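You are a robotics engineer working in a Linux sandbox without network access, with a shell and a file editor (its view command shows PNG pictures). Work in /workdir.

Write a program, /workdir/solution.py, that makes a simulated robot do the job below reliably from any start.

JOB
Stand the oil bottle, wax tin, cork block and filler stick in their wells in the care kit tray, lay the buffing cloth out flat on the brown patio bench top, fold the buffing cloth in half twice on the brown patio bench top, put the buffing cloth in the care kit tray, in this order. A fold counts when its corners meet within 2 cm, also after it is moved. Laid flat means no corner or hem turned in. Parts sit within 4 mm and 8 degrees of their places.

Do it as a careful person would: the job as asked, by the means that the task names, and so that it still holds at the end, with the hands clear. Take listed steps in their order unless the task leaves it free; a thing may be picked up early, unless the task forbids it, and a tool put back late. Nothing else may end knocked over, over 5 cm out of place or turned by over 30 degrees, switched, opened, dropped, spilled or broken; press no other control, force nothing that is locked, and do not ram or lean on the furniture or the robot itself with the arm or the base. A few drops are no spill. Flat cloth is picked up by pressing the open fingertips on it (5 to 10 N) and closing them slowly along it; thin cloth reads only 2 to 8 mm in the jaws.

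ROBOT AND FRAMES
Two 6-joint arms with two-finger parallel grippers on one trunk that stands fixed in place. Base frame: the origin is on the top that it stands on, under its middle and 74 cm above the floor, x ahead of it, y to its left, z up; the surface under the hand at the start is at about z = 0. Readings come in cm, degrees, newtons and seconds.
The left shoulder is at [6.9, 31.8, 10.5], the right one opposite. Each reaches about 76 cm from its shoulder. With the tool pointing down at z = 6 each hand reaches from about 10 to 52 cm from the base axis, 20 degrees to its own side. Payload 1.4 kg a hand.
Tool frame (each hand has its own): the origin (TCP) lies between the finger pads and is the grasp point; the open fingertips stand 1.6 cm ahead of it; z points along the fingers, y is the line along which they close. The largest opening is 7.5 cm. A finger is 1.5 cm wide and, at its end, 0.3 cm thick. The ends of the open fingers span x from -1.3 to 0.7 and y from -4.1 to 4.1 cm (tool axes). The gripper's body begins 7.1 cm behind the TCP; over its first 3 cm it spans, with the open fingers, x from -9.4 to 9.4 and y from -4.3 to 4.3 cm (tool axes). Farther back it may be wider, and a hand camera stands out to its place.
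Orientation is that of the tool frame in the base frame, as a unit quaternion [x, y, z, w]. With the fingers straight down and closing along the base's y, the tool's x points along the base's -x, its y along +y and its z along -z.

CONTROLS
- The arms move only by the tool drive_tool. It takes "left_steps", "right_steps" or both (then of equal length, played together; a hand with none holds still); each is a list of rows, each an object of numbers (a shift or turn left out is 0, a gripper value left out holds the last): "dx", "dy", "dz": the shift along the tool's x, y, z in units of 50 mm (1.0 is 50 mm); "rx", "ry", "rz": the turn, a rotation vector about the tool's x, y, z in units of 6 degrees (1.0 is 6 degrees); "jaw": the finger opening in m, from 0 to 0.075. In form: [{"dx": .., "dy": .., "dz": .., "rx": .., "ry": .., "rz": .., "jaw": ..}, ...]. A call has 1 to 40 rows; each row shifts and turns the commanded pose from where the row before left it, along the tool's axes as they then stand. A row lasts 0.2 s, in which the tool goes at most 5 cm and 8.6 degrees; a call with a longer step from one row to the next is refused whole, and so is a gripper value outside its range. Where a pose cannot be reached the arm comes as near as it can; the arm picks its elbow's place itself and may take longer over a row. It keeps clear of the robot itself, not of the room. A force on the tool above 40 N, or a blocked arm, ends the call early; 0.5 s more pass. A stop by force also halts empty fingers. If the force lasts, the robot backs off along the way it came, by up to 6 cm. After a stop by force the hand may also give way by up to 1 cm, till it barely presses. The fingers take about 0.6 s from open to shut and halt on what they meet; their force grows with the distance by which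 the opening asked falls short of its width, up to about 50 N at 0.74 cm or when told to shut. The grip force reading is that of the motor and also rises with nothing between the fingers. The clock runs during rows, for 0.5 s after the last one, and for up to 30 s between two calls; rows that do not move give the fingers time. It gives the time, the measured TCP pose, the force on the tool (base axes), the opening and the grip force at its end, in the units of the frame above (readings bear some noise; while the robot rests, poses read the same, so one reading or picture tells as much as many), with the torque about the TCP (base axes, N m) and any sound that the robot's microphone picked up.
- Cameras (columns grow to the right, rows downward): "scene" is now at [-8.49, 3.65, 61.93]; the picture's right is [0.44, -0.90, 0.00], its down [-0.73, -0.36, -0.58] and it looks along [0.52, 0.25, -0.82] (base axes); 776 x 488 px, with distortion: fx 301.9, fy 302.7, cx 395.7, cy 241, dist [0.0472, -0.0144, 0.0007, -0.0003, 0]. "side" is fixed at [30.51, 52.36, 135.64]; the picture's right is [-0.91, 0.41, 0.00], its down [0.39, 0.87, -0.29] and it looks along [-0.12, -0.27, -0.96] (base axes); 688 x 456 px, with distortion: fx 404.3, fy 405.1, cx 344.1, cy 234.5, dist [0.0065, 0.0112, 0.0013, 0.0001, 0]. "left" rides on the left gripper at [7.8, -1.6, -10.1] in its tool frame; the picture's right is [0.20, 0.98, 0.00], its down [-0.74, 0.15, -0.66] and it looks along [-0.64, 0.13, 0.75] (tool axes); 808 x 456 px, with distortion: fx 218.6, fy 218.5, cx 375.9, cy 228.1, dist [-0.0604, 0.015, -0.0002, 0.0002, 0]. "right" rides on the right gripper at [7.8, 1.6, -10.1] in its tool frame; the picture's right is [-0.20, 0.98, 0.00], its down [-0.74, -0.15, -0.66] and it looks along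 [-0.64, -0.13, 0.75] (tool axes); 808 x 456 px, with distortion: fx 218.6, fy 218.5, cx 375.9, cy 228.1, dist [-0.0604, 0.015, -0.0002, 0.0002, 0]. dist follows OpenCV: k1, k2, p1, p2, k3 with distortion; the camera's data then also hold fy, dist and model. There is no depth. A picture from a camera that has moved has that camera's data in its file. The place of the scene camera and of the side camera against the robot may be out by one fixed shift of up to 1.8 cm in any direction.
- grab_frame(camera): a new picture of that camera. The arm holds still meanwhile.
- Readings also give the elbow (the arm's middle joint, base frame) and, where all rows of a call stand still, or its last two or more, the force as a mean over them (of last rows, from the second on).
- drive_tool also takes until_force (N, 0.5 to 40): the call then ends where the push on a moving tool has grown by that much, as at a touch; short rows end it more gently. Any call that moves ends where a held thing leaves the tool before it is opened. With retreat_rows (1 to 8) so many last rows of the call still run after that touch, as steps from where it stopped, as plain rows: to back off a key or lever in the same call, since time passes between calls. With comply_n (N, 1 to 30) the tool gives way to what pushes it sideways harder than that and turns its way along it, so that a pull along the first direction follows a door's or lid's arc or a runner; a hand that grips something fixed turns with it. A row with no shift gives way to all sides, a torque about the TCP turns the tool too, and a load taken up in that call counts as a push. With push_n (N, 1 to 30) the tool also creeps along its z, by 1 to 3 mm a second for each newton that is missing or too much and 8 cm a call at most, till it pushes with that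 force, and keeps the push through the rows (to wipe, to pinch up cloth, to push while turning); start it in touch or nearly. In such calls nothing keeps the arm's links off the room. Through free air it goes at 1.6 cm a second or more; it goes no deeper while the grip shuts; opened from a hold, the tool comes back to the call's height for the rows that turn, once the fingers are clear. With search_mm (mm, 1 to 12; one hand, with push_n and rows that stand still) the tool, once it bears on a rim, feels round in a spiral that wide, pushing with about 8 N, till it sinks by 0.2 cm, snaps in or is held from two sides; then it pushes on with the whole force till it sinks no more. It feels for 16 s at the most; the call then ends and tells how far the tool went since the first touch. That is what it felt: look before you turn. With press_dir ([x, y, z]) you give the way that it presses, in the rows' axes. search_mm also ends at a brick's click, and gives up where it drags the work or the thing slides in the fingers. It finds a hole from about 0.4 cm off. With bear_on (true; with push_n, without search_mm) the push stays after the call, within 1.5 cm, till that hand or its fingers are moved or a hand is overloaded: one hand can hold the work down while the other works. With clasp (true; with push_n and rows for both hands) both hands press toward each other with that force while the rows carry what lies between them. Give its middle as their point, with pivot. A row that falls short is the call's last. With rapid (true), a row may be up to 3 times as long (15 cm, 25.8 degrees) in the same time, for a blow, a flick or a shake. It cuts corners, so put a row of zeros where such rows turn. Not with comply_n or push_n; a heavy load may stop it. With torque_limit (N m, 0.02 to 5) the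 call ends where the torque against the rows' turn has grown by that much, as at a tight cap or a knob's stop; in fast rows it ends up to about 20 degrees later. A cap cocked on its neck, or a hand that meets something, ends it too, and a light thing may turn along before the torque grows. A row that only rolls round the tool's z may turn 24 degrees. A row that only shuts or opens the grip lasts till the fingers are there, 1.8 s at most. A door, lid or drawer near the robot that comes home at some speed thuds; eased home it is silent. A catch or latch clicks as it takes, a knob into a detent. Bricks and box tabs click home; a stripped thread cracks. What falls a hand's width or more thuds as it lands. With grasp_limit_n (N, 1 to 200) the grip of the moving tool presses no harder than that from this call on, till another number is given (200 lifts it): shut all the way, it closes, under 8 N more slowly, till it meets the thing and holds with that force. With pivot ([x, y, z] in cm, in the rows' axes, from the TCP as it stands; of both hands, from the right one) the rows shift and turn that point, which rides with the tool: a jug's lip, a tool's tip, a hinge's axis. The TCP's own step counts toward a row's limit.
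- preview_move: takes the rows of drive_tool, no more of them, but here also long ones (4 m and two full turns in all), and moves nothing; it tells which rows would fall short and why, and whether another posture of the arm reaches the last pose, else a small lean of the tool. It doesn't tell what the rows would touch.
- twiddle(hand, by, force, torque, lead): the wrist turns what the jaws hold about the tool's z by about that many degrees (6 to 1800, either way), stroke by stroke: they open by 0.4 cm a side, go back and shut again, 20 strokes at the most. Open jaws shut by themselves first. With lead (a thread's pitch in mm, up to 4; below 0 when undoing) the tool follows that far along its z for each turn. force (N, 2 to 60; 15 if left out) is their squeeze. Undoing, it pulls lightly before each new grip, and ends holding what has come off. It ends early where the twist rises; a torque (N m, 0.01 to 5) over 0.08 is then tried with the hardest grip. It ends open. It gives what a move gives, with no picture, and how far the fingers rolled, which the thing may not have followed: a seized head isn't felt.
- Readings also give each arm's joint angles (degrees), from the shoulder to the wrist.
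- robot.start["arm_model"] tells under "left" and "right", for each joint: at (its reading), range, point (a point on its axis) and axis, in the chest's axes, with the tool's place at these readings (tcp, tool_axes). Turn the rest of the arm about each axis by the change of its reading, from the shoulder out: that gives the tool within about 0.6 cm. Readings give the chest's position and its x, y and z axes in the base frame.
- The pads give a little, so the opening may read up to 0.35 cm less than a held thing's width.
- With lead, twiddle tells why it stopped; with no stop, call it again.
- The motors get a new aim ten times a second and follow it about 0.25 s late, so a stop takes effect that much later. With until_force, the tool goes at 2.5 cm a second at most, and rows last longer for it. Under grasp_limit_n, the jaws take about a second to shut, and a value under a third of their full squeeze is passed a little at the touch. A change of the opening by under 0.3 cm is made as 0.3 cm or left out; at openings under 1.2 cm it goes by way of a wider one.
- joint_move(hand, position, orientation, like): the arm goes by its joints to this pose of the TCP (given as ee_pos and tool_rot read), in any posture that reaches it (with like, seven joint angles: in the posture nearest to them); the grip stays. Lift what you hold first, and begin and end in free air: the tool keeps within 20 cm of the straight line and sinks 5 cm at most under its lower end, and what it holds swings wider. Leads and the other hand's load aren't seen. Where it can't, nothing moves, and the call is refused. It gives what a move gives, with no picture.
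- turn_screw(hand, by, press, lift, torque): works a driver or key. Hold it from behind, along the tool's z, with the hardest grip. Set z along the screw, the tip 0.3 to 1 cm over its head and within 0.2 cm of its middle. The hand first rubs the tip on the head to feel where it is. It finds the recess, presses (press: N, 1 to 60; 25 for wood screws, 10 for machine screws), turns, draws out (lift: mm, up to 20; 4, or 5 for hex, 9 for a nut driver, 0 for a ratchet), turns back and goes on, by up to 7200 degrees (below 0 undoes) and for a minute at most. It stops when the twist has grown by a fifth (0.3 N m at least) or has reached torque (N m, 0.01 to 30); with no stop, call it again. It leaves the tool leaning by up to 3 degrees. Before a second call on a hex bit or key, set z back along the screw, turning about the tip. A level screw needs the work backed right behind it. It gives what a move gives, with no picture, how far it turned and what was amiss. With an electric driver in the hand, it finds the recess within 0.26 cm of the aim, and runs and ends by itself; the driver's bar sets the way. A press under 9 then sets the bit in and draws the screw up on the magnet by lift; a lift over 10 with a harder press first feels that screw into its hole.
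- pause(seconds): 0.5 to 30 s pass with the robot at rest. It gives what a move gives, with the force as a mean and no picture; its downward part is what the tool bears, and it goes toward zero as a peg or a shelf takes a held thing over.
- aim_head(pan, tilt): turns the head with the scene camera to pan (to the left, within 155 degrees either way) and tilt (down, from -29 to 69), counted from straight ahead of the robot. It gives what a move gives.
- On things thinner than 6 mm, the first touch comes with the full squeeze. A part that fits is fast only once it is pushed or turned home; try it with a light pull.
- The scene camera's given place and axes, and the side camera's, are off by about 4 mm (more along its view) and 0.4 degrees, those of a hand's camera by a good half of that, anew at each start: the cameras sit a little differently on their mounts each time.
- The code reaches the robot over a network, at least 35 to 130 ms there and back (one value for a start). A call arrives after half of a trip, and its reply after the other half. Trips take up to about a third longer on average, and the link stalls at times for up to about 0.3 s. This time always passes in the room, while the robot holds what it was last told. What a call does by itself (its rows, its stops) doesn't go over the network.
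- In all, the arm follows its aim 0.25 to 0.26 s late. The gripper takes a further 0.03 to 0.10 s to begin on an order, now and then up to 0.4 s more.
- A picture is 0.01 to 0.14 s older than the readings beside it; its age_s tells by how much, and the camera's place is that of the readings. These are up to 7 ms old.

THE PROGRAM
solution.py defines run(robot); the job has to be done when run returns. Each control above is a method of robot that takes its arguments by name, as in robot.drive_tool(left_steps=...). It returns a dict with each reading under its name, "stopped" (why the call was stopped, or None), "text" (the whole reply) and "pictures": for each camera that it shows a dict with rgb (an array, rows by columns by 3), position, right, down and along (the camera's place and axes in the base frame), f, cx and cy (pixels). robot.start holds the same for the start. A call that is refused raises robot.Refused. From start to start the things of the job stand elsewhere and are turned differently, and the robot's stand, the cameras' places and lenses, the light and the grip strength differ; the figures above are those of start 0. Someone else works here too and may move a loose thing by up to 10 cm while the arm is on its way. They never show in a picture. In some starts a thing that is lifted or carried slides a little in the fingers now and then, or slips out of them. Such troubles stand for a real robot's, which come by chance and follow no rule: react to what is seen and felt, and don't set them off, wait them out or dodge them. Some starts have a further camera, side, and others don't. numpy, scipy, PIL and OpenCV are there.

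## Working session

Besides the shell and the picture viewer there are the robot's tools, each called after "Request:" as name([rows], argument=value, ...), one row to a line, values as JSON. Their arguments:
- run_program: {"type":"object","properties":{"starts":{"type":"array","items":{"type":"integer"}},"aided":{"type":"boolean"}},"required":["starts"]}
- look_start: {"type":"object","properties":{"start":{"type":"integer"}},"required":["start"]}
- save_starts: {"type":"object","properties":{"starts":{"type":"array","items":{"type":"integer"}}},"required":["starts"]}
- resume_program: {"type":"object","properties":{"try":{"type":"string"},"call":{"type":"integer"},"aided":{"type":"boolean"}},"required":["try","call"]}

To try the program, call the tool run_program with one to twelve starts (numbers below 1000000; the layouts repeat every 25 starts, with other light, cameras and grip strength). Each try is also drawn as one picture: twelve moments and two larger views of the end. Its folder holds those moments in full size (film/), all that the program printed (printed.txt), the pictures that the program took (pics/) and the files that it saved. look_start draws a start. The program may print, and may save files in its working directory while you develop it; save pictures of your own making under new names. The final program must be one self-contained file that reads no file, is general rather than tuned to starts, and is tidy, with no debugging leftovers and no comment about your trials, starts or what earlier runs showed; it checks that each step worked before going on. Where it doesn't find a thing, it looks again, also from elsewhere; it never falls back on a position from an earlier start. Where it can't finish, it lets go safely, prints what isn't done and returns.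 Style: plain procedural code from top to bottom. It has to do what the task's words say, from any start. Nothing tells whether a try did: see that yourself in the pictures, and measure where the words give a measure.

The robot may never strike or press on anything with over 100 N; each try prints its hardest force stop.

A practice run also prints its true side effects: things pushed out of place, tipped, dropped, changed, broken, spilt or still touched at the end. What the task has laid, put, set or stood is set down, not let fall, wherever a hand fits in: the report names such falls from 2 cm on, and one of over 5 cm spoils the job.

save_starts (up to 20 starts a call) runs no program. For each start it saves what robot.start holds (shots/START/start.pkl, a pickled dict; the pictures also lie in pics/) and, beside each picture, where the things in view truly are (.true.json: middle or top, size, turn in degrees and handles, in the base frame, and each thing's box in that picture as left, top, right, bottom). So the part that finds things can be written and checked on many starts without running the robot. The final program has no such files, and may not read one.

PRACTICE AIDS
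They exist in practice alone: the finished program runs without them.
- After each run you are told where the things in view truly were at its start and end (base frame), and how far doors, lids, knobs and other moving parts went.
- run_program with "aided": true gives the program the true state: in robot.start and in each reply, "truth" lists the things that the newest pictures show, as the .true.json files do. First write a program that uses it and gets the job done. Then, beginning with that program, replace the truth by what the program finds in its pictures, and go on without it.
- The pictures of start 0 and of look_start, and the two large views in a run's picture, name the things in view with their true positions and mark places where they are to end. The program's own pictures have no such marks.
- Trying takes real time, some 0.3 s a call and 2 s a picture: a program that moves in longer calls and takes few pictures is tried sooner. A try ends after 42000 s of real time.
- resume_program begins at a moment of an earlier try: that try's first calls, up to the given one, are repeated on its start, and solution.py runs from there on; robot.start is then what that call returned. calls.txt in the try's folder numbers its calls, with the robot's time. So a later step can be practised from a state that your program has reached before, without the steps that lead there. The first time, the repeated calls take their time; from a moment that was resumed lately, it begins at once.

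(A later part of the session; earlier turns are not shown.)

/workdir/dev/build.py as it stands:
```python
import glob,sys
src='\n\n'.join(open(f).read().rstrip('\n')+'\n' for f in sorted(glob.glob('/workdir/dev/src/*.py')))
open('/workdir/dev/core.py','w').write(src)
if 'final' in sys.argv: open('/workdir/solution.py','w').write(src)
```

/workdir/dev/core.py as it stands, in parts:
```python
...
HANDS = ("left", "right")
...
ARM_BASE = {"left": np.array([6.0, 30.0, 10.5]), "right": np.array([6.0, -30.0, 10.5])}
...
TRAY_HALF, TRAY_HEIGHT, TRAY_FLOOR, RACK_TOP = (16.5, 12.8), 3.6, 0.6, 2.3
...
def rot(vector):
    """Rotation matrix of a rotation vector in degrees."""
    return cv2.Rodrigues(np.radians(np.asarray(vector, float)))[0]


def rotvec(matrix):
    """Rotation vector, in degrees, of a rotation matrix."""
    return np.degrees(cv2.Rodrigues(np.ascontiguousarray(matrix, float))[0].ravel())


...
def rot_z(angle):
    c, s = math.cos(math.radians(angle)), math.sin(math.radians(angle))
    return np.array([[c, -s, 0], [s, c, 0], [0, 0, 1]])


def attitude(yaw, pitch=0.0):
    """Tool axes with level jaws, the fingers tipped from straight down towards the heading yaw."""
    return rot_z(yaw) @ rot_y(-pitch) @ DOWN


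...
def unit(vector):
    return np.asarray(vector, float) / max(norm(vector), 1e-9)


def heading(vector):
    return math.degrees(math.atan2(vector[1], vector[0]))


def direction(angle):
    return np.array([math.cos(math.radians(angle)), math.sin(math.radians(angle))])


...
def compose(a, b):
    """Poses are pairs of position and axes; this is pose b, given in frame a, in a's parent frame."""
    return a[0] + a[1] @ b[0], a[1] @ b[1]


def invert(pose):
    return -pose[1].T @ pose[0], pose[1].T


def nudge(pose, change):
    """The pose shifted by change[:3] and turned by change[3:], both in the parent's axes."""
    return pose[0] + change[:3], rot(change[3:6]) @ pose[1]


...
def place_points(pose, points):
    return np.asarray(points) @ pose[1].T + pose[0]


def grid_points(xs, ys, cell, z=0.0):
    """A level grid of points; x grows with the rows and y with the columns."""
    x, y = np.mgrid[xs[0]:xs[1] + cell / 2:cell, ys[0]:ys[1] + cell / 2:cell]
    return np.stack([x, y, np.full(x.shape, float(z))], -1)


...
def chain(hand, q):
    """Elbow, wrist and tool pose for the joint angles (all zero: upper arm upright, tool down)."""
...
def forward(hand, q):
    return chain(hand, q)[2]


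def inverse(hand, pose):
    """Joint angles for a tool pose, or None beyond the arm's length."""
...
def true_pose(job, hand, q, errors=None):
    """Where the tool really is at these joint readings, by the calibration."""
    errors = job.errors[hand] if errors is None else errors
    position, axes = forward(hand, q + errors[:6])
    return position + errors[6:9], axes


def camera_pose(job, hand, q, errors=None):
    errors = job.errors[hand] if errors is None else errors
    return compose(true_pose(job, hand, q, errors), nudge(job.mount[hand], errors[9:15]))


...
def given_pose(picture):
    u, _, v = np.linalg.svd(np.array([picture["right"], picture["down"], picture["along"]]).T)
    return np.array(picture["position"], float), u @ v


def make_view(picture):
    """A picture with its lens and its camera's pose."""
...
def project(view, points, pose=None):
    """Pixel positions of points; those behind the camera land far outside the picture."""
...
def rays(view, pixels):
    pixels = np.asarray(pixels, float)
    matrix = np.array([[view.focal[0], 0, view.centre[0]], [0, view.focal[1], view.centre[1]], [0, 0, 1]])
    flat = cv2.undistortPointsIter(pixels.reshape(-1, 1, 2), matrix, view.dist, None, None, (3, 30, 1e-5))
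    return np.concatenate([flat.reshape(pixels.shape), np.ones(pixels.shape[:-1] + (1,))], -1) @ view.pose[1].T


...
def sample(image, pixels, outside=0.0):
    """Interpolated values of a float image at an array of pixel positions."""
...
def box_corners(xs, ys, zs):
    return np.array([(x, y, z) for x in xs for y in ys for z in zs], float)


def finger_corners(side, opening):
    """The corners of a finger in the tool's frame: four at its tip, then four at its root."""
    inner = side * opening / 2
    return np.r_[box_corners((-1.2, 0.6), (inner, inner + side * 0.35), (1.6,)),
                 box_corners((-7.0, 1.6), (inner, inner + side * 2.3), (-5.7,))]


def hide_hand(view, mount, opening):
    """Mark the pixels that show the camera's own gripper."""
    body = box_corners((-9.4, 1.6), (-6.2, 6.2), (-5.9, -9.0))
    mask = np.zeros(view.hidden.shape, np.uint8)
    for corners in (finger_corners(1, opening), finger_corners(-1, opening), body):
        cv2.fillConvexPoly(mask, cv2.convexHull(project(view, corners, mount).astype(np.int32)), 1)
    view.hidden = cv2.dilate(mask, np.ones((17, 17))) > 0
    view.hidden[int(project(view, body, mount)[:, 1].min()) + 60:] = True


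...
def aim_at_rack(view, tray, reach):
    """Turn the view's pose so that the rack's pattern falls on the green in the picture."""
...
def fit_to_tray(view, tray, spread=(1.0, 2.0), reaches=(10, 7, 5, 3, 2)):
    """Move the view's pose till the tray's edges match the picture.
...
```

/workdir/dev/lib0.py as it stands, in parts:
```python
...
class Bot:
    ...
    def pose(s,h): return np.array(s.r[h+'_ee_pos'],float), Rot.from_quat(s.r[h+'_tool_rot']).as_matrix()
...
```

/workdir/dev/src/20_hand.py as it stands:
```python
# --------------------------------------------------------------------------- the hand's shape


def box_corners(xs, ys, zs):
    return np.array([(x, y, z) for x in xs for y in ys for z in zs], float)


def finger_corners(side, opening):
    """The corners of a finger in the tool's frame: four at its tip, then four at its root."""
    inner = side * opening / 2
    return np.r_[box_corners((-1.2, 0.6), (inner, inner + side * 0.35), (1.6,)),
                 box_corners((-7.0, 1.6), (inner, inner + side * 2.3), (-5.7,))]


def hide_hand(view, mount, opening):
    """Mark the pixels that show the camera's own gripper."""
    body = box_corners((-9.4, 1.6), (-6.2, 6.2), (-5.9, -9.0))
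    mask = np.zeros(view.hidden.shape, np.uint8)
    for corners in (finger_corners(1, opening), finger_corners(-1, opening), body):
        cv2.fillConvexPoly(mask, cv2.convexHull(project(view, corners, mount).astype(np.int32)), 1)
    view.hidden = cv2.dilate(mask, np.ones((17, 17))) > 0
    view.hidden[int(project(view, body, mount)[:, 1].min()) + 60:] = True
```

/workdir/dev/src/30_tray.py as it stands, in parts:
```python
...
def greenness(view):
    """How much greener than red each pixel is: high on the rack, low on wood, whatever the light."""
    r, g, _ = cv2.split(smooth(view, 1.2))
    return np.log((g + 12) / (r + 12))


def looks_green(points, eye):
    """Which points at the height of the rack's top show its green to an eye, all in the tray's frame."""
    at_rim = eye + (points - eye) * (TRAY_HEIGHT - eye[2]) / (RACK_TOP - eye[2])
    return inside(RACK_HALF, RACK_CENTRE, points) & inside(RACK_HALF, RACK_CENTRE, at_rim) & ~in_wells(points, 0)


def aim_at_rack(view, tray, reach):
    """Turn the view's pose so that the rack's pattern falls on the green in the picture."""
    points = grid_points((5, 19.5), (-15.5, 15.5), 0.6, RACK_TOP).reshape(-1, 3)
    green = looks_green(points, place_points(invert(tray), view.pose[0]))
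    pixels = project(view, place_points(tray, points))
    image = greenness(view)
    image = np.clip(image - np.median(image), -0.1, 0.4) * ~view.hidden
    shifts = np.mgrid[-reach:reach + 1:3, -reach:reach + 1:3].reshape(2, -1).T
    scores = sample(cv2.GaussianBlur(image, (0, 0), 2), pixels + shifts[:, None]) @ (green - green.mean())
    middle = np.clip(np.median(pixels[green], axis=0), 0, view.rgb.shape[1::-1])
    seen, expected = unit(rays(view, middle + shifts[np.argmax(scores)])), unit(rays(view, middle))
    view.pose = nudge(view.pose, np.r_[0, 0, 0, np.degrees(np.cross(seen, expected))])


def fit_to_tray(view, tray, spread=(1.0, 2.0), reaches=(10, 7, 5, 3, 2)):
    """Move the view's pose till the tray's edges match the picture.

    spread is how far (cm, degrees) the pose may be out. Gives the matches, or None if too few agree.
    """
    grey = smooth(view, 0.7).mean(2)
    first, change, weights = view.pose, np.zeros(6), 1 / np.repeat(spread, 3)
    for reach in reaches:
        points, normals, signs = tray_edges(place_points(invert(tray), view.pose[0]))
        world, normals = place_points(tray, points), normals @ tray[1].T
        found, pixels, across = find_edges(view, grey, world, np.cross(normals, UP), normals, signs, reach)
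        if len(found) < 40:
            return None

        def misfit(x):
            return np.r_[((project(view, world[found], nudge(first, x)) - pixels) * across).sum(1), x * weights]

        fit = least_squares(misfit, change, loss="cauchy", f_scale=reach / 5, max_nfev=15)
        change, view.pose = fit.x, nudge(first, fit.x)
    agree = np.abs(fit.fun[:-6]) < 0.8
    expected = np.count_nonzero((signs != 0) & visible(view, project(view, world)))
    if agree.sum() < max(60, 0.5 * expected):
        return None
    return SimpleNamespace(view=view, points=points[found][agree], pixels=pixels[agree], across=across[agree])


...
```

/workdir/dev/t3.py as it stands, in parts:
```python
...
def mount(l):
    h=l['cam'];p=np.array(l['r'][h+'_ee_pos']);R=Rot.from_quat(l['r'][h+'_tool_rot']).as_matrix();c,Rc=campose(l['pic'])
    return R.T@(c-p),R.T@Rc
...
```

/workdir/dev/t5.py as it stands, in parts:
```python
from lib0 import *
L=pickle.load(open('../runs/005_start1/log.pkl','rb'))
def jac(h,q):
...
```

View /workdir/dev/m1.png

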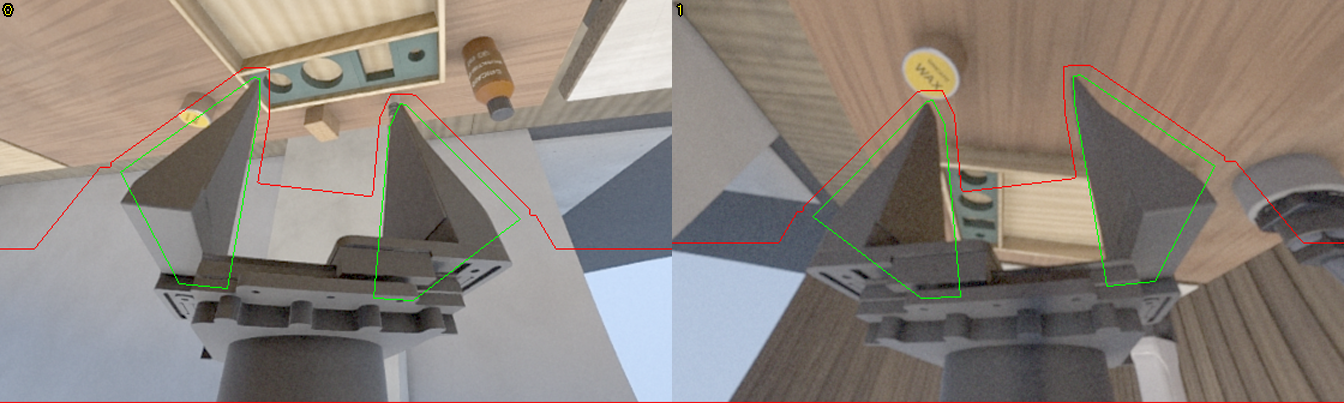

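```bash
cd /workdir/dev; python3 - <<'E'
s=open('src/20_hand.py').read()
s=s.replace("box_corners((-7.0, 1.6), (inner, inner + side * 2.3), (-5.7,))","box_corners((-6.2, 1.8), (inner, inner + side * 2.1), (-6.6,))").replace("(-9.4, 1.6), (-6.2, 6.2), (-5.9, -9.0)","(-9.4, 1.2), (-6.0, 6.0), (-7.1, -9.0)").replace("+ 60:]","+ 40:]")
open('src/20_hand.py','w').write(s)
E
python3 build.py; cat > t11.py <<'E'
from core import *
import pickle,time
np.set_printoptions(precision=2,suppress=True,linewidth=170)
OUT={}
for s in (8,13,3,12,20):
    L=pickle.load(open(f'../runs/010_start{s}/log.pkl','rb')); st=L[-1]['start']; tray=(L[-1]['T'],np.eye(3))
    job=SimpleNamespace(errors={h:np.zeros(15) for h in HANDS},mount={})
    for h in HANDS:
        job.mount[h]=compose(invert((np.array(st[h+'_ee_pos']),Rotation.from_quat(st[h+'_tool_rot']).as_matrix())),given_pose(st['pictures'][h]))
    M=[]
    for l in L[:-1]:
        v=make_view(l['pic']); h=l['cam']; t=time.time()
        if h in HANDS:
            hide_hand(v,job.mount[h],7.5); v.q=inverse(h,compose(v.given,invert(job.mount[h])))
            aim_at_rack(v,tray,36)
        else: aim_at_rack(v,tray,15)
        m=fit_to_tray(v,tray); v.cam=h
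        print(s,h,None if m is None else len(m.points),'dp',v.pose[0]-v.given[0],'dR',rotvec(v.pose[1]@v.given[1].T),'q',getattr(v,'q',np.zeros(1)).round(),round(time.time()-t,2)) if s in(8,) or m is None else 0
        if m: v.rgb=v.hidden=None; M.append(m)
    OUT[s]=(job,tray,M)
pickle.dump(OUT,open('t11.pkl','wb'))
E
python3 t11.py
```

```text
8 scene 433 dp [ 0.59 -1.04  0.08] dR [0.01 0.09 0.3 ] q [0.] 0.05
8 left 343 dp [-0.01  0.27  0.35] dR [1.61 2.57 2.01] q [-33. -10.   6. -16.  -0.   1.] 0.06
8 left 333 dp [-0.08  0.42  0.32] dR [1.52 2.68 1.93] q [-33.  16. -17. -22.  -0.   0.] 0.05
8 left 321 dp [0.3  0.47 0.22] dR [2.97 1.3  1.89] q [-57.   5.  -1. -14.  -1.  34.] 0.05
8 left 317 dp [-0.15  0.24  0.27] dR [1.08 2.57 1.82] q [-25.   1.   0. -19.   1. -34.] 0.05
8 left 292 dp [ 0.48  0.24 -0.1 ] dR [2.72 2.35 1.9 ] q [-47.  11. -11. -23.  -2.  54.] 0.05
8 left 180 dp [-0.49  0.24 -0.15] dR [0.83 2.65 1.38] q [-27.   4.  -4. -38.  -0.   1.] 0.05
8 left 375 dp [0.2  0.53 0.34] dR [2.22 1.01 1.81] q [-57.  -0.   6. -12.  21.  12.] 0.05
8 left 280 dp [0.05 0.93 0.1 ] dR [2.34 2.3  1.7 ] q [-41.   5.  -2. -22. -14. -70.] 0.05
8 right 426 dp [ 0.15 -0.07 -0.09] dR [-1.72  0.53  0.58] q [ 52.  -2.  -2. -31.   1.  -1.] 0.05
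8 right 247 dp [ 0.16  0.04 -0.09] dR [-1.95  0.06  0.52] q [ 67.  -1.  -2. -18.   0.  -0.] 0.05
8 right 277 dp [0.02 0.17 0.18] dR [-1.84  0.6   0.72] q [ 54.  -5.   7. -17.  -0.  25.] 0.05
8 right 436 dp [-0.04  0.18  0.05] dR [-1.66  0.99  0.76] q [ 45.   2.  -2. -24.  -2.  44.] 0.05
8 right 281 dp [ 0.21 -0.11 -0.65] dR [-1.89 -0.58  0.56] q [ 69.   2.  -3. -25.   2. -35.] 0.05
8 right 76 dp [ 1.26  0.12 -0.17] dR [3.16 3.73 2.54] q [ 35.  -7.  18. -16.  -0.  60.] 0.05
8 right 97 dp [-0.03  0.27  0.12] dR [-1.88 -0.05  0.06] q [ 60. -22.  28. -16.   0.  17.] 0.05
8 right 139 dp [ 0.08 -0.34  1.01] dR [-1.79  1.67  0.71] q [ 31.   2.  10. -21.  -1.  71.] 0.05
13 right None dp [-0.07  1.95 -2.42] dR [ 4.1  -7.65 -7.53] q [ 38.   8.   3. -17.   0.  61.] 0.08
13 right None dp [0.91 0.1  0.  ] dR [-2.65 -2.11  5.47] q [ 56.  -6.  17. -20.   0.  17.] 0.06
3 right None dp [ 0.58 -1.94 -2.41] dR [10.46  1.73  9.65] q [ 44.  14.  -4. -15.   0.  62.] 0.06
20 right None dp [-5.54  7.98 19.09] dR [-12.65  -3.21  -9.16] q [ 44.  14.  -4. -15.   0.  62.] 0.06
```

```bash
cd /workdir/dev; cat > t12.py <<'E'
from core import *
import pickle,time
np.set_printoptions(precision=2,suppress=True,linewidth=170)
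OUT=pickle.load(open('t11.pkl','rb'))
SIG=np.r_[[2.5]*6,[1.5]*3,[.15]*3,[.3]*3]
def fit(job,tray,h,M,sig=SIG):
    def f(x):
        r=[x/sig]
        for m in M:
            r.append(((project(m.view,place_points(tray,m.points),camera_pose(job,h,m.view.q,x))-m.pixels)*m.across).sum(1)/(.5*np.sqrt(len(m.points)/8)))
        return np.concatenate(r)
    return least_squares(f,np.zeros(15)).x
for s,(job,tray,M) in OUT.items():
    st=pickle.load(open(f'../shots/{s}/start.pkl','rb'))
    for h in HANDS:
        Mh=[m for m in M if m.view.cam==h and len(m.points)>170]
        x=fit(job,tray,h,Mh)
        e=np.array([np.r_[camera_pose(job,h,m.view.q,x)[0]-m.view.pose[0],rotvec(camera_pose(job,h,m.view.q,x)[1]@m.view.pose[1].T)] for m in Mh])
        print(s,h,len(Mh),'x',x[:6],x[6:9],x[9:12],x[12:],'rms',np.sqrt((e**2).mean(0)))
        P=[(28,-30,2),(45,-30,2),(35,-10,2),(35,-50,2),(45,0,5),(30,-30,25)]
        o=[]
        for p in P:
            p=np.array(p,float)*([1,-1,1] if h=='left' else 1); q=inverse(h,(p,attitude(heading(p-ARM_BASE[h]),10 if p[2]<20 else 30)))
            o.append(true_pose(job,h,q,x)[0]-p)
        print('     tcp err',*[a.round(1) for a in o])
E
python3 t12.py
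```

```text
8 left 8 x [-0.09 -0.81  1.28  2.49  0.1   1.78] [ 1.41 -0.11 -0.48] [ 0.17  0.   -0.69] [-0.37 -0.03 -0.05] rms [0.09 0.14 0.12 0.31 0.19 0.16]
     tcp err [-0.3 -0.2 -0.7] [-0.2 -0.3 -0.5] [-0.1  0.7 -0.5] [ 0.1 -1.2 -0.5] [ 0.2  0.6 -0.3] [-0.  -0.2 -1.2]
8 right 5 x [ 0.19  0.33  0.08  1.93 -0.08  0.57] [0.49 0.22 0.  ] [-0.2   0.07  0.1 ] [ 0.11 -0.45 -0.09] rms [0.21 0.07 0.24 0.17 0.42 0.12]
     tcp err [-0.4  0.2 -0.1] [-0.4  0.3 -0.2] [-0.3 -0.3 -0.2] [-0.2  0.8 -0.2] [-0.3 -0.2 -0.3] [-0.2  0.2 -0.4]
13 left 8 x [-0.2  -1.28  4.5  -1.24  0.87  2.81] [1.09 0.02 0.88] [ 0.05 -0.08 -0.08] [-0.37 -0.69  0.02] rms [0.42 0.37 0.19 0.8  0.52 0.2 ]
     tcp err [-0.9 -0.  -0.4] [-0.7 -0.1 -0.2] [-0.5  1.  -0.2] [-0.4 -1.1 -0.2] [0.3 0.4 0. ] [ 0.4 -0.  -0.8]
13 right 5 x [-0.43 -0.96  2.83 -0.02 -0.74  6.41] [-0.03  1.17  0.97] [0.   0.18 0.25] [ 0.86 -0.14 -0.24] rms [0.59 0.15 0.95 0.86 0.55 0.34]
     tcp err [-1.6  0.3  0.2] [-1.4  0.2  0.4] [-0.7 -0.5  0.4] [-1.8  1.2  0.4] [-0.  -0.2  0.6] [-0.8  0.3 -0.1]
3 left 6 x [-0.65 -0.75 -3.49  4.97 -1.6   8.49] [ 1.33  1.26 -2.15] [ 0.11 -0.25 -0.44] [-0.27 -0.39  0.08] rms [0.16 0.97 0.1  1.   0.23 1.36]
     tcp err [ 1.4 -0.1 -0.4] [ 1.2 -0.3 -0.1] [ 0.4  0.  -0.2] [ 2.2 -0.  -0.2] [-0.4  0.5 -0. ] [-0.3 -0.1 -0.7]
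3 right 5 x [ 0.59 -1.43 -0.75  1.78 -2.35  0.7 ] [-0.16  1.13 -0.96] [ 0.04 -0.06 -0.2 ] [ 0.28 -0.2   0.04] rms [0.12 0.07 0.11 0.08 0.22 0.12]
     tcp err [-0.3  0.6 -0.1] [-0.3  0.8  0.3] [-0.1  0.7  0.2] [-0.5  0.9  0.2] [-0.3  0.7  0.5] [-1.1  0.6 -0.3]
12 left 7 x [ 0.55 -0.42  0.48 -0.51 -1.51  1.5 ] [-0.11  0.06 -0.43] [-0.11  0.08 -0.08] [-0.34 -0.25 -0.07] rms [0.11 0.24 0.17 0.51 0.22 0.14]
     tcp err [-0.1 -0.3 -0.5] [-0.1 -0.1 -0.3] [-0.2 -0.1 -0.4] [ 0.  -0.1 -0.4] [-0.1 -0.1 -0.3] [-0.1 -0.3 -0.4]
12 right 5 x [ 0.26  0.15 -0.52  3.58  0.26  1.43] [ 0.97  0.08 -0.56] [ 0.14 -0.09 -0.1 ] [ 0.54 -0.38  0.07] rms [0.1  0.06 0.13 0.06 0.23 0.1 ]
     tcp err [-0.3  0.1 -0.4] [-0.3  0.2 -0.4] [-0.1 -0.5 -0.4] [ 0.   0.9 -0.4] [-0.2 -0.6 -0.4] [-0.3  0.1 -0.8]
20 left 8 x [-0.57 -0.58 -1.2   3.85  0.54  4.23] [ 1.3   0.39 -1.16] [ 0.26 -0.04 -0.49] [-0.21 -0.19 -0.05] rms [0.14 0.13 0.13 0.3  0.3  0.16]
     tcp err [ 0.5  0.  -0.4] [ 0.4 -0.2 -0.3] [ 0.3  0.5 -0.3] [ 0.9 -0.5 -0.3] [-0.   0.6 -0.1] [-0.2  0.  -0.8]
20 right 5 x [-0.15 -1.38  0.63  2.13 -0.38 -0.62] [ 0.38  0.66 -0.57] [-0.21 -0.08 -0.  ] [ 0.13 -0.29  0.06] rms [0.08 0.06 0.07 0.07 0.14 0.06]
     tcp err [-0.7  0.5 -0.3] [-0.7  0.5  0.1] [-0.4 -0.1 -0. ] [-0.6  1.1 -0. ] [-0.3 -0.1  0.3] [-0.9  0.5 -0.7]
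```

```bash
cd /workdir/dev; cat > t13.py <<'E'
exec(open('t12.py').read().split('for s,(job')[0])
for s,h in ((13,'left'),(3,'left'),(13,'right'),(20,'left')):
    job,tray,M=OUT[s]; Mh=[m for m in M if m.view.cam==h]
    print(s,h)
    for m in Mh:
        v=m.view; T=compose(v.pose,invert(job.mount[h])); G=forward(h,v.q)
        print(len(m.points),'q',v.q.round(),'tcp dp',T[0]-G[0],'dR pan frame',rot_z(-v.q[0])@rotvec(T[1]@G[1].T),'dq',inverse(h,T)-v.q)
E
python3 t13.py
```

```text
13 left
341 q [-18.  -3.   1. -16.  -0.   1.] tcp dp [ 0.45  0.29 -0.42] dR pan frame [0.26 2.11 2.98] dq [ 0.61  2.46 -1.63  1.28  0.98  2.18]
355 q [-23.  22. -26. -20.  -0.   1.] tcp dp [ 0.47  0.31 -0.48] dR pan frame [0.24 2.13 3.04] dq [ 0.38  3.05 -3.73  2.83  1.28  2.35]
272 q [-42.   2.   2. -14.  -1.  33.] tcp dp [ 0.05  1.25 -0.07] dR pan frame [-0.23  0.67  2.89] dq [ 2.13 -1.4   1.6   0.46 -0.08  0.78]
335 q [-14.   7.  -8. -18.   1. -34.] tcp dp [ 0.17 -0.08 -0.38] dR pan frame [0.16 2.   2.6 ] dq [-0.26  2.51 -2.3   1.88  1.01  2.68]
260 q [-36.  10. -11. -23.  -2.  53.] tcp dp [ 0.94  0.65 -0.82] dR pan frame [0.67 2.49 3.03] dq [ 1.13  2.44 -1.83  1.84  1.37  1.5 ]
181 q [-18.  10. -11. -36.  -1.   1.] tcp dp [ 0.06 -0.03 -0.62] dR pan frame [-0.33  1.41  2.48] dq [-0.31  1.19 -0.58  0.8   1.39  2.45]
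314 q [-41.   3.   3. -12.  21.  11.] tcp dp [ 0.77  0.49 -0.33] dR pan frame [1.11 1.13 2.68] dq [ 1.33  2.12 -1.2   0.68  1.25  1.33]
296 q [-30.   8.  -6. -21. -15. -70.] tcp dp [-0.11  0.36 -0.54] dR pan frame [0.61 2.67 2.66] dq [-0.16  1.58 -1.16  1.62  1.43  2.59]
3 left
364 q [ -9.  -6.   3. -16.  -0.   0.] tcp dp [-0.33 -0.23  0.16] dR pan frame [-3.76  0.39  7.57] dq [ 1.55 -0.35 -0.03  0.67 -1.63  6.91]
377 q [-17.  17. -19. -22.  -1.  -0.] tcp dp [-0.51 -0.07  0.1 ] dR pan frame [-4.2   0.56  7.11] dq [ 1.11 -0.72  0.69  0.46 -1.44  7.18]
184 q [-34.  -6.   9. -14.  -1.  33.] tcp dp [-0.05  1.92  0.24] dR pan frame [-4.39 -0.22  4.24] dq [ 6.81 -2.67  2.35  0.47 -4.79 -1.73]
370 q [ -5.   6.  -6. -19.   1. -35.] tcp dp [-0.68 -0.15 -0.07] dR pan frame [-4.11  0.21  7.21] dq [ 1.43 -0.5   0.27  0.52 -2.02  6.8 ]
169 q [-30.   5.  -4. -24.  -2.  53.] tcp dp [0.42 0.06 1.82] dR pan frame [-5.64  3.64  7.4 ] dq [ 2.37  3.75 -8.38  7.93 -3.3   6.75]
187 q [-11.   5.  -6. -38.  -1.   1.] tcp dp [-0.48 -0.4   0.06] dR pan frame [-5.82  0.75  5.54] dq [ 0.78 -0.34  0.07  0.88 -1.62  7.34]
147 q [-32.  -2.   8. -11.  21.  13.] tcp dp [-0.54  3.54 -0.25] dR pan frame [-6.92 -5.22  0.6 ] dq [ 11.77  -9.02   7.31  -5.63  -9.2  -10.15]
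294 q [-23.   3.  -0. -22. -14. -70.] tcp dp [-1.12  0.73 -0.07] dR pan frame [-3.19  2.4   7.1 ] dq [ 1.37 -1.19  1.04  0.87 -1.23  6.66]
13 right
442 q [ 51.  13. -17. -29.   1.  -0.] tcp dp [ 0.12 -0.01 -0.34] dR pan frame [-4.99  1.07  4.45] dq [ 1.41  1.04 -0.87  0.93 -2.49  5.27]
329 q [ 63.  15. -20. -16.   1.   0.] tcp dp [ 0.32  0.03 -0.32] dR pan frame [-4.09  1.27  5.05] dq [ 1.31  1.48 -1.29  1.07 -2.54  4.91]
237 q [ 52.  11. -10. -16.  -0.  26.] tcp dp [-0.98 -0.58  1.74] dR pan frame [-4.36  2.61  5.02] dq [ 2.97  0.62 -4.53  6.52 -3.73  2.96]
443 q [ 45.  19. -23. -20.  -1.  45.] tcp dp [ 0.11  0.35 -0.02] dR pan frame [-4.    1.23  5.19] dq [ 1.46  1.07 -1.1   1.1  -2.17  5.01]
344 q [ 65.  17. -22. -23.   2. -36.] tcp dp [ 0.26 -0.1  -0.83] dR pan frame [-5.12  1.38  4.71] dq [ 1.29  1.67 -1.25  1.03 -2.98  5.37]
115 q [ 33.  17.  -9. -19.  -0.  72.] tcp dp [0.2  0.25 0.5 ] dR pan frame [-3.02  1.09  5.72] dq [ 1.22  0.74 -1.69  1.92 -2.16  4.96]
20 left
364 q [ -8.  -6.   3. -16.  -1.   1.] tcp dp [-0.34  0.26 -0.1 ] dR pan frame [-0.59  2.14  3.92] dq [ 0.7   1.1  -1.03  2.06  0.45  3.25]
375 q [-17.  16. -18. -22.  -1.   0.] tcp dp [-0.43  0.38 -0.2 ] dR pan frame [-0.79  2.25  3.79] dq [ 0.49  1.   -1.31  2.55  0.56  3.34]
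325 q [-34.  -6.   9. -14.  -1.  33.] tcp dp [-0.16  0.72  0.02] dR pan frame [0.3  1.97 3.9 ] dq [ 1.06  0.26 -0.34  2.02  0.79  2.74]
349 q [ -5.   6.  -6. -19.   1. -35.] tcp dp [-0.46  0.21 -0.09] dR pan frame [-0.8   1.99  3.56] dq [ 0.56  1.24 -1.58  2.4   0.16  3.1 ]
205 q [-31.   5.  -4. -24.  -2.  53.] tcp dp [-0.01  0.5  -0.34] dR pan frame [-0.37  2.49  3.92] dq [ 0.48  0.96 -0.88  2.3   0.98  3.33]
192 q [-12.   5.  -6. -38.  -1.   1.] tcp dp [-0.32  0.02 -0.47] dR pan frame [-1.94  2.61  3.18] dq [ 0.2   1.46 -1.68  2.8   0.28  3.54]
284 q [-32.  -2.   8. -12.  21.  13.] tcp dp [-0.14  0.52  0.01] dR pan frame [0.5  0.58 3.7 ] dq [ 0.9   0.64 -0.53  1.51  0.74  2.93]
301 q [-23.   3.   1. -22. -14. -70.] tcp dp [-0.39  1.01 -0.2 ] dR pan frame [-0.3   2.9   3.48] dq [ 1.19  0.88 -1.1   2.56  0.44  2.33]
```

```bash
cd /workdir/dev; python3 - <<'E'
s=open('src/30_tray.py').read()
a=s.index('def aim_at_rack'); b=s.index('def fit_to_tray')
s=s[:a]+'''def aim_at_rack(view, tray, reach, twists=(0,)):
    """Turn the view's pose so that the rack's pattern falls on the green in the picture.

    The pattern is tried up to reach pixels off, and with each twist about the line of sight.
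    """
    points = grid_points((5, 19.5), (-15.5, 15.5), 0.6, RACK_TOP).reshape(-1, 3)
    green = looks_green(points, place_points(invert(tray), view.pose[0]))
    points = place_points(tray, points)
    image = greenness(view)
    image = cv2.GaussianBlur(np.clip(image - np.median(image), -0.1, 0.4) * ~view.hidden, (0, 0), 2)
    shifts = np.mgrid[-reach:reach + 1:3, -reach:reach + 1:3].reshape(2, -1).T
    middle = np.clip(np.median(project(view, points[green]), axis=0), 0, view.rgb.shape[1::-1])
    expected, guesses = unit(rays(view, middle)), []
    for twist in twists:
        pose = nudge(view.pose, np.r_[0, 0, 0, expected * twist])
        scores = sample(image, project(view, points, pose) + shifts[:, None]) @ (green - green.mean())
        guesses.append((scores.max(), twist, shifts[scores.argmax()]))
    _, twist, shift = max(guesses, key=lambda guess: guess[0])
    for turn in (np.degrees(np.cross(unit(rays(view, middle + shift)), expected)), expected * twist):
        view.pose = nudge(view.pose, np.r_[0, 0, 0, turn])


'''+s[b:]
open('src/30_tray.py','w').write(s)
E
python3 build.py; cat > t11.py <<'E'
exec(open('t12.py').read().split('for s,(job')[0].replace("OUT=pickle","#"))
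OUT={}
for s in (8,13,3,12,20,1):
    if s==1:
        L=pickle.load(open(f'../runs/005_start1/log.pkl','rb')); st=pickle.load(open('../shots/1/start.pkl','rb')); tray=(np.array([32.5,17,0]),np.eye(3))
        L=[l for l in L if l['cam']=='left']+[0]
    else:
        L=pickle.load(open(f'../runs/010_start{s}/log.pkl','rb')); st=L[-1]['start']; tray=(L[-1]['T'],np.eye(3))
    job=SimpleNamespace(errors={h:np.zeros(15) for h in HANDS},mount={})
    for h in HANDS:
        job.mount[h]=compose(invert((np.array(st[h+'_ee_pos']),Rotation.from_quat(st[h+'_tool_rot']).as_matrix())),given_pose(st['pictures'][h]))
    M=[]
    for l in L[:-1]:
        v=make_view(l['pic']); h=l['cam']; t=time.time()
        if h in HANDS:
            hide_hand(v,job.mount[h],7.5); v.q=inverse(h,compose(v.given,invert(job.mount[h])))
            v.pose=camera_pose(job,h,v.q)
            if not job.errors[h].any(): aim_at_rack(v,tray,36,range(-9,10,3))
        else: aim_at_rack(v,tray,15)
        p0=v.pose
        m=fit_to_tray(v,tray); v.cam=h
        if s in (13,3) or m is None: print(s,h,None if m is None else len(m.points),'dp',v.pose[0]-p0[0],'dR',rotvec(v.pose[1]@p0[1].T),round(time.time()-t,2))
        if m:
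            v.rgb=v.hidden=None; M.append(m)
            if h in HANDS: job.errors[h]=fit(job,tray,h,[m for m in M if m.view.cam==h])
    OUT[s]=(job,tray,M)
pickle.dump(OUT,open('t11.pkl','wb'))
E
python3 t11.py
```

```text
13 scene 434 dp [0.57 0.63 0.4 ] dR [-0.34  0.32 -0.28] 0.05
13 left 345 dp [ 0.63 -0.39 -0.04] dR [ 1.26  0.83 -0.67] 0.11
13 left 355 dp [-0.15 -0.3   0.26] dR [0.19 0.01 0.03] 0.04
13 left 310 dp [ 0.05  0.23 -0.27] dR [ 0.24 -0.25 -0.02] 0.04
13 left 335 dp [-0.04 -0.4   0.12] dR [ 0.25  0.05 -0.2 ] 0.04
13 left 259 dp [ 0.25 -0.3  -0.11] dR [0.39 0.09 0.02] 0.04
13 left 181 dp [-0.31 -0.3  -0.08] dR [ 0.11 -0.4  -0.29] 0.04
13 left 314 dp [ 0.08 -0.13 -0.07] dR [0.23 0.05 0.35] 0.04
13 left 295 dp [-0.3  -0.34  0.14] dR [ 0.65 -0.53  0.02] 0.04
13 right 441 dp [ 0.56 -0.4  -0.22] dR [-0.2  -0.08  0.92] 0.13
13 right 332 dp [ 0.01  0.26 -0.03] dR [-0.1   0.22 -0.47] 0.04
13 right 287 dp [-0.19  0.12 -0.08] dR [ 0.25  0.02 -0.1 ] 0.04
13 right 444 dp [-0.06  0.01  0.01] dR [-0.   -0.17  0.01] 0.04
13 right 344 dp [-0.16  0.19 -0.42] dR [-0.32 -0.73 -0.13] 0.04
13 right None dp [0. 0. 0.] dR [0. 0. 0.] 0.01
13 right None dp [ 0.14 -0.   -0.1 ] dR [ 0.06 -0.3  -0.22] 0.03
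13 right 113 dp [-0.05 -0.11  0.18] dR [-0.09 -0.52 -0.35] 0.03
3 scene 433 dp [-0.98  1.23  0.4 ] dR [-0.97 -0.15 -0.67] 0.05
3 left 364 dp [-0.14 -1.18  0.37] dR [2.05 0.19 0.61] 0.12
3 left 378 dp [-0.42 -0.49 -0.02] dR [-0.08  0.2  -0.1 ] 0.04
3 left 318 dp [ 0.11  0.37 -0.27] dR [ 0.5  -0.25  0.01] 0.04
3 left 369 dp [ 0.06 -0.17  0.02] dR [ 0.15 -0.1  -0.07] 0.04
3 left 209 dp [ 0.11 -0.28 -0.15] dR [ 0.42 -0.05  0.03] 0.04
3 left 188 dp [-0.04 -0.35  0.12] dR [ 0.2   0.44 -0.11] 0.04
3 left 292 dp [-0.02 -0.26 -0.12] dR [ 0.34 -0.1   0.47] 0.04
3 left 294 dp [-0.24 -0.27  0.13] dR [ 0.68 -0.82  0.11] 0.04
3 right 450 dp [-0.57  0.13  0.17] dR [-0.19  0.41 -1.78] 0.11
3 right 346 dp [-0.06  0.14  0.06] dR [-0.1  -0.27 -0.32] 0.04
3 right 312 dp [0.09 0.12 0.03] dR [ 0.13 -0.11 -0.04] 0.04
3 right 454 dp [ 0.18 -0.02 -0.11] dR [0.12 0.28 0.13] 0.04
3 right 363 dp [-0.04  0.07 -0.19] dR [-0.12 -0.5  -0.19] 0.04
3 right None dp [0. 0. 0.] dR [0. 0. 0.] 0.01
3 right 123 dp [ 0.13 -0.04  0.05] dR [ 0.21 -0.14 -0.23] 0.04
3 right 110 dp [ 0.1  -0.08  0.08] dR [ 0.   -0.24 -0.04] 0.04
20 right None dp [0. 0. 0.] dR [0. 0. 0.] 0.01
1 left None dp [0. 0. 0.] dR [0. 0. 0.] 0.01
1 left None dp [0. 0. 0.] dR [0. 0. 0.] 0.01
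```

```bash
cd /workdir/dev; cat > t13.py <<'E'
from core import *
import pickle,time
np.set_printoptions(precision=2,suppress=True,linewidth=170)
OUT=pickle.load(open('t11.pkl','rb'))
def mA(job,h,q,x):
    p,R=forward(h,q+x[:6]); return p+x[6:9],R
def mB(job,h,q,x):
    p,R=forward(h,q+x[:6]); return p+R@x[6:9],R
def mC(job,h,q,x):
    p,R=forward(h,q+x[:6]); p0=forward(h,q)[0]; return p0+(p-p0)*(1+x[15])+x[6:9],R
def mD(job,h,q,x):
    p,R=forward(h,q+x[:6]); return p+rot_z(q[0])@x[6:9],R
def mE(job,h,q,x):
    p,R=forward(h,q+x[:6]+x[15:21]*(q-[0,10,-10,-20,0,0])/100); return p+x[6:9],R
def mF(job,h,q,x):  # base tilt too
    p,R=forward(h,q+x[:6]); T=rot([x[15],x[16],0]); return ARM_BASE[h]+T@(p-ARM_BASE[h])+x[6:9],T@R
def grav(h,q):
    g=np.zeros(6)
    def U(q):
        e,w,(p,R)=chain(h,q); return 1.2*e[2]+1.0*w[2]+.8*(p+R@[-3.5,0,-11])[2]
    for i in range(6):
        d=np.zeros(6); d[i]=.5; g[i]=-(U(q+d)-U(q-d))*57.3*.0981
    return g
def mG(job,h,q,x):
    g=grav(h,q); p,R=forward(h,q+x[:6]+x[15:21]*g*[1,.1,.1,.5,.5,1]); return p+x[6:9],R
def mH(job,h,q,x):
    g=grav(h,q); p,R=forward(h,q+x[:6]+x[15:21]*np.tanh(g/.1)*.3); return p+x[6:9],R
SIG=np.r_[[2.5]*6,[1.5]*3,[.15]*3,[.3]*3,[1]*6]
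for s,(job,tray,M) in OUT.items():
    for h in HANDS:
        Mh=[m for m in M if m.view.cam==h and len(m.points)>170]
        if len(Mh)<7: continue
        print(s,h,len(Mh))
        for mod in (mA,mB,mC,mD,mE,mF,mG,mH):
            cam=lambda q,x: compose(mod(job,h,q,x),nudge(job.mount[h],x[9:15]))
            def f(x):
                r=[x/SIG]
                for m in Mh:
                    c=cam(m.view.q,x); r.append((c[0]-m.view.pose[0])/.05); r.append(rotvec(c[1]@m.view.pose[1].T)/.12)
                return np.concatenate(r)
            F=least_squares(f,np.zeros(21)); x=F.x
            e=F.fun[21:].reshape(-1,2,3)
            print('  ',mod.__name__,round(F.cost),(e[:,0].std()*.05).round(3),(e[:,1].std()*.12).round(2),*([x[:6].round(1),x[6:9].round(1),x[9:12].round(1),x[15:].round(1)] if mod in(mA,mE,mG,mH) else []))
E
python3 t13.py
```

```text
8 left 8
   mA 55 0.072 0.17 [ 0.1 -0.5  2.2  1.5  0.5  1.5] [ 1.  -0.2  0.3] [ 0.2  0.1 -0.4] [0. 0. 0. 0. 0. 0.]
   mB 155 0.158 0.19
   mC 55 0.072 0.17
   mD 105 0.126 0.17
   mE 46 0.069 0.15 [-0.1 -0.5  2.5  1.2  0.5  1.5] [ 1.  -0.2  0.5] [ 0.1  0.1 -0.3] [-0.6 -0.  -0.5 -0.1 -1.3  0.1]
   mF 49 0.073 0.15
   mG 53 0.071 0.16 [ 0.1 -0.7  2.3  1.3  0.5  1.5] [ 1.  -0.2  0.3] [ 0.2  0.1 -0.4] [ 0.   0.2  0.   0.3  1.5 -0.1]
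   mH 49 0.071 0.15 [ 0.  -0.5  2.   1.5  0.5  1.6] [ 1.  -0.2  0.2] [ 0.2  0.1 -0.4] [ 0.  -0.   0.1  0.4  1.  -0.3]
13 left 8
   mA 86 0.096 0.21 [-0.  -0.5  1.2  1.6  1.5  2.6] [ 1.  -0.2 -0.3] [-0.4 -0.  -0.1] [0. 0. 0. 0. 0. 0.]
   mB 147 0.149 0.21
   mC 84 0.094 0.21
   mD 123 0.124 0.22
   mE 76 0.093 0.18 [-0.4 -0.2  1.7  0.9  1.4  2.6] [ 0.8 -0.1  0. ] [-0.4  0.  -0.1] [-1.3 -0.4 -0.4  0.1 -0.8  0.1]
   mF 76 0.097 0.18
   mG 85 0.096 0.2 [-0.1 -0.4  1.1  1.7  1.5  2.7] [ 1.  -0.2 -0.4] [-0.4 -0.  -0.1] [ 0.  -0.1  0.   0.1  1.2 -0.2]
   mH 81 0.096 0.19 [-0.1 -0.4  1.   1.6  1.4  2.7] [ 1.  -0.2 -0.4] [-0.4 -0.  -0.1] [-0.  -0.   0.   0.4  0.9 -0.5]
3 left 8
   mA 55 0.059 0.19 [ 0.1 -0.2  0.6  0.2 -0.9  8.1] [0.  0.8 0.1] [ 0.  -0.2 -0.2] [0. 0. 0. 0. 0. 0.]
   mB 109 0.106 0.24
   mC 55 0.056 0.19
   mD 69 0.077 0.19
   mE 48 0.057 0.17 [-0.  -0.   0.5  0.1 -0.9  8.1] [-0.   0.8  0.2] [ 0.  -0.2 -0.1] [-0.5 -0.1  0.1 -1.2 -0.9  0.1]
   mF 33 0.042 0.14
   mG 50 0.056 0.18 [ 0.1 -0.1  0.8 -0.1 -0.9  8.1] [0.  0.8 0.2] [ 0.  -0.2 -0.1] [-0.  -0.1 -0.2  1.3  1.6  0.3]
   mH 47 0.053 0.17 [ 0.  -0.2  0.5 -0.  -1.   8.2] [0.1 0.8 0.1] [ 0.  -0.2 -0.1] [ 0.  -0.   0.   0.8  1.1  0.3]
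12 left 7
   mA 33 0.057 0.15 [ 0.5 -0.   1.4 -1.6 -0.9  1.5] [-0.5  0.   0.4] [-0.2  0.1  0.2] [0. 0. 0. 0. 0. 0.]
   mB 51 0.084 0.16
   mC 32 0.056 0.15
   mD 38 0.069 0.15
   mE 25 0.05 0.11 [ 0.3 -0.1  1.6 -1.7 -0.9  1.6] [-0.5  0.1  0.5] [-0.3  0.1  0.2] [-0.3  0.5 -0.4  0.4 -1.4  0.1]
   mF 29 0.051 0.14
   mG 28 0.052 0.12 [ 0.5 -0.5  1.7 -1.8 -0.9  1.5] [-0.5  0.   0.4] [-0.2  0.1  0.2] [-0.   0.6 -0.2 -0.   1.9 -0.1]
   mH 24 0.051 0.1 [ 0.3  0.   0.5 -0.9 -0.9  1.7] [-0.5  0.1  0.1] [-0.2  0.1  0.3] [ 0.   0.   0.  -0.2  1.3 -0.2]
20 left 8
   mA 52 0.061 0.19 [-0.5 -0.1  0.3  2.1  0.9  4.2] [ 0.9  0.4 -0. ] [ 0.2 -0.  -0.1] [0. 0. 0. 0. 0. 0.]
   mB 135 0.136 0.22
   mC 51 0.06 0.19
   mD 80 0.096 0.2
   mE 39 0.062 0.14 [-0.6 -0.2  0.7  1.8  0.8  4.2] [0.8 0.4 0.2] [ 0.2 -0.  -0. ] [-0.3  0.1 -0.4 -1.2 -1.   0.3]
   mF 45 0.056 0.18
   mG 44 0.061 0.16 [-0.5 -0.3  0.8  1.6  0.8  4.2] [0.9 0.4 0.2] [ 0.2 -0.  -0.1] [-0.   0.3 -0.2  1.4  1.7 -0.1]
   mH 42 0.053 0.17 [-0.6 -0.1  0.3  1.7  0.8  4.2] [0.9 0.4 0.1] [ 0.2 -0.  -0.1] [-0.  -0.   0.   1.1  1.2 -0.3]
1 left 14
   mA 132 0.075 0.24 [-0.   0.3 -1.3 -1.9  0.4 -0.3] [-1.4  0.  -0.1] [-0.1  0.2  0.2] [0. 0. 0. 0. 0. 0.]
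   mB 514 0.218 0.27
   mC 132 0.075 0.24
   mD 221 0.122 0.24
   mE 63 0.06 0.14 [ 0.   0.2 -1.  -2.   0.4 -0.3] [-1.3  0.  -0. ] [-0.   0.2  0.2] [ 0.2  0.2 -0.2 -1.2 -1.1 -0.9]
   mF 132 0.074 0.24
   mG 127 0.074 0.23 [-0.   0.2 -0.8 -2.2  0.4 -0.3] [-1.4  0.   0.1] [-0.1  0.2  0.2] [-0.   0.1 -0.6  1.1  0.5  0. ]
   mH 129 0.076 0.23 [ 0.   0.3 -1.1 -2.1  0.4 -0.3] [-1.4  0.   0. ] [-0.1  0.2  0.2] [-0.   0.  -0.1  0.3  0.3  0. ]
```

```bash
cd /workdir/dev; cat > t14.py <<'E'
exec(open('t13.py').read().split('SIG=')[0])
SIG=np.r_[[2.5]*6,[1.5]*3,[.15]*3,[.3]*3,[.3]*6,[.3]*3]
for s,(job,tray,M) in OUT.items():
    for h in HANDS:
        Mh=[m for m in M if m.view.cam==h]
        prev=inverse(h,(ARM_BASE[h]*[1,1,0]+np.r_[30*direction(60 if h=='left' else -40),24],attitude(60 if h=='left' else -40,25)))
        st=np.zeros(6)
        for m in Mh:
            st=np.clip(st+(m.view.q-prev)/.25,-1,1); m.s=st; prev=m.view.q
        Mh=[m for m in Mh if len(m.points)>170]
        def cam(m,x):
            p,R=mA(job,h,m.view.q-x[15:21]*m.s,x); T=rot([x[21],x[22],0])
            return compose((ARM_BASE[h]+T@(p-ARM_BASE[h]),T@R),nudge(job.mount[h],x[9:15]))
        def f(x):
            r=[x/SIG]
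            for m in Mh:
                c=cam(m,x); r.append((c[0]-m.view.pose[0])/.05); r.append(rotvec(c[1]@m.view.pose[1].T)/.12)
            return np.concatenate(r)
        F=least_squares(f,np.zeros(24)); x=F.x
        e=F.fun[24:].reshape(-1,2,3)
        print(s,h,len(Mh),round(F.cost),(e[:,0].std()*.05).round(3),(e[:,1].std()*.12).round(2),x[:6].round(1),x[6:9].round(1),x[9:12].round(1),x[15:23].round(2))
E
python3 t14.py
```

```text
8 left 8 37 0.061 0.12 [ 0.2 -0.2  2.7  0.8  0.1  1.5] [ 1.  -0.1  0.6] [ 0.2  0.1 -0.4] [ 0.17 -0.03 -0.01  0.07  0.1   0.05  0.12 -0.38]
8 right 5 15 0.038 0.1 [ 0.1  1.2  0.4  0.9 -0.5  0.7] [-0.1  0.   0.1] [-0.2 -0.1 -0. ] [ 0.17  0.06  0.09 -0.06 -0.07  0.15  0.02 -0.58]
13 left 8 53 0.078 0.15 [-0.   0.   1.6  0.9  1.   2.7] [ 1.1 -0.   0. ] [-0.3 -0.  -0.1] [ 0.24  0.06  0.05  0.06  0.07  0.06  0.23 -0.5 ]
13 right 5 11 0.025 0.07 [ 0.6  0.7  1.1 -0.1 -1.7  5.6] [-0.1  0.4  0.4] [-0.  -0.1  0. ] [ 0.04  0.14  0.12 -0.02  0.03  0.12 -0.12 -0.53]
3 left 8 26 0.039 0.1 [ 0.1  0.4  0.4  0.4 -1.4  8.2] [ 0.2  0.9 -0. ] [ 0.1 -0.2 -0.1] [ 0.06  0.01 -0.    0.11  0.16 -0.04  0.07 -0.82]
3 right 5 11 0.031 0.08 [ 0.7  0.6 -0.4 -0.1 -2.5  0.7] [-0.7  0.2  0.2] [ 0.  -0.2 -0.1] [ 0.04  0.02  0.05 -0.02 -0.02  0.04  0.11 -0.25]
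12 left 7 21 0.046 0.1 [ 0.4  0.2  0.6 -1.  -1.3  1.7] [-0.4  0.2  0.1] [-0.2  0.1  0.2] [ 0.07 -0.06 -0.01  0.01  0.18  0.01  0.11 -0.44]
12 right 5 11 0.029 0.09 [0.3 1.  0.3 2.1 0.2 1.3] [ 0.7 -0.4  0.1] [ 0.1 -0.1 -0. ] [ 0.04  0.02  0.01  0.02  0.03  0.02 -0.11 -0.52]
20 left 8 32 0.053 0.13 [-0.6  0.2  0.4  1.9  0.7  4.2] [0.9 0.5 0.1] [ 0.2 -0.  -0.1] [ 0.06  0.05 -0.    0.11  0.15 -0.08 -0.09 -0.34]
20 right 5 6 0.021 0.07 [ 0.4  0.7 -0.4  1.3 -0.7 -1.1] [ 0.2 -0.2  0.1] [-0.2 -0.1 -0. ] [ 0.2   0.06  0.04  0.   -0.07  0.14  0.08 -0.15]
1 left 14 60 0.05 0.15 [-0.1  0.6 -0.8 -2.6  0.1 -0.1] [-1.4  0.2  0.1] [-0.1  0.2  0. ] [ 0.11  0.06  0.06  0.11  0.05  0.34  0.24 -0.16]
1 right 0 0 nan nan [0. 0. 0. 0. 0. 0.] [0. 0. 0.] [0. 0. 0.] [0. 0. 0. 0. 0. 0. 0. 0.]
numpy/_core/_methods.py:222: RuntimeWarning: Degrees of freedom <= 0 for slice
  ret = _var(a, axis=axis, dtype=dtype, out=out, ddof=ddof,
numpy/_core/_methods.py:180: RuntimeWarning: invalid value encountered in divide
  arrmean = um.true_divide(arrmean, div, out=arrmean,
numpy/_core/_methods.py:214: RuntimeWarning: invalid value encountered in scalar divide
  ret = ret.dtype.type(ret / rcount)
```

```bash
cd /workdir/dev; cat > t14.py <<'E'
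exec(open('t12.py').read().split('for s,(job')[0])
for s,(job,tray,M) in OUT.items():
    st=pickle.load(open(f'../shots/{s}/start.pkl','rb'))
    for h in HANDS:
        Mh=[m for m in M if m.view.cam==h]
        if not Mh: continue
        x=fit(job,tray,h,Mh)
        q=inverse(h,(np.array(st[h+'_ee_pos']),Rotation.from_quat(st[h+'_tool_rot']).as_matrix()))
        p=np.array([40,30 if h=='left' else -30,12.]); q2=inverse(h,(p,DOWN))
        print(s,h,st[h+'_ee_pos'],'start',true_pose(job,h,q,x)[0]-forward(h,q)[0],'home',true_pose(job,h,q2,x)[0]-p,'cam',camera_pose(job,h,q2,x)[0]-camera_pose(job,h,q2,x*0)[0],x[9:12])
E
python3 t14.py
```

```text
8 left [39.86, 29.36, 11.69] start [-0.15 -0.24 -0.26] home [-0.15 -0.26 -0.27] cam [ 0.3  -0.52  0.81] [ 0.17  0.   -0.69]
8 right [39.8, -29.29, 12.41] start [ 0.15  0.14 -0.28] home [ 0.16  0.15 -0.29] cam [ 0.7   0.25 -0.01] [-0.11  0.14  0.05]
13 left [39.87, 29.34, 11.25] start [ 0.12 -0.17 -0.31] home [ 0.12 -0.19 -0.31] cam [ 0.85 -0.74  0.13] [-0.25 -0.02 -0.2 ]
13 right [39.86, -29.44, 12.13] start [ 0.06  0.27 -0.03] home [ 0.07  0.27 -0.03] cam [ 0.26 -0.26  0.18] [-0.03  0.04  0.  ]
3 left [39.8, 29.34, 11.27] start [ 0.21 -0.18 -0.11] home [ 0.18 -0.19 -0.13] cam [ 0.42 -1.21  0.41] [ 0.2  -0.15 -0.4 ]
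3 right [39.81, -29.42, 12.14] start [0.   0.51 0.17] home [0.01 0.51 0.19] cam [-0.21  0.77  0.38] [ 0.15 -0.02 -0.29]
12 left [39.85, 29.35, 11.7] start [-0.06 -0.32 -0.45] home [-0.06 -0.32 -0.45] cam [ 0.05 -0.23 -0.24] [-0.16  0.1  -0.25]
12 right [39.76, -29.28, 12.4] start [ 0.11  0.22 -0.24] home [ 0.12  0.23 -0.26] cam [ 0.46 -0.03  0.37] [ 0.24  0.03 -0.16]
20 left [18.73, 62.99, 10.78] start [ 0.98 -0.97 -0.13] home [ 0.14 -0.1  -0.09] cam [ 0.39 -0.77  0.65] [ 0.26 -0.05 -0.48]
20 right [39.83, -29.32, 12.21] start [-0.25  0.33  0.1 ] home [-0.25  0.34  0.09] cam [0.17 0.47 0.35] [-0.12 -0.07 -0.08]
1 left [39.73, 29.32, 11.43] start [-0.05  0.13 -0.23] home [-0.05  0.14 -0.22] cam [-0.43  0.37 -0.52] [-0.14  0.22 -0.1 ]
```

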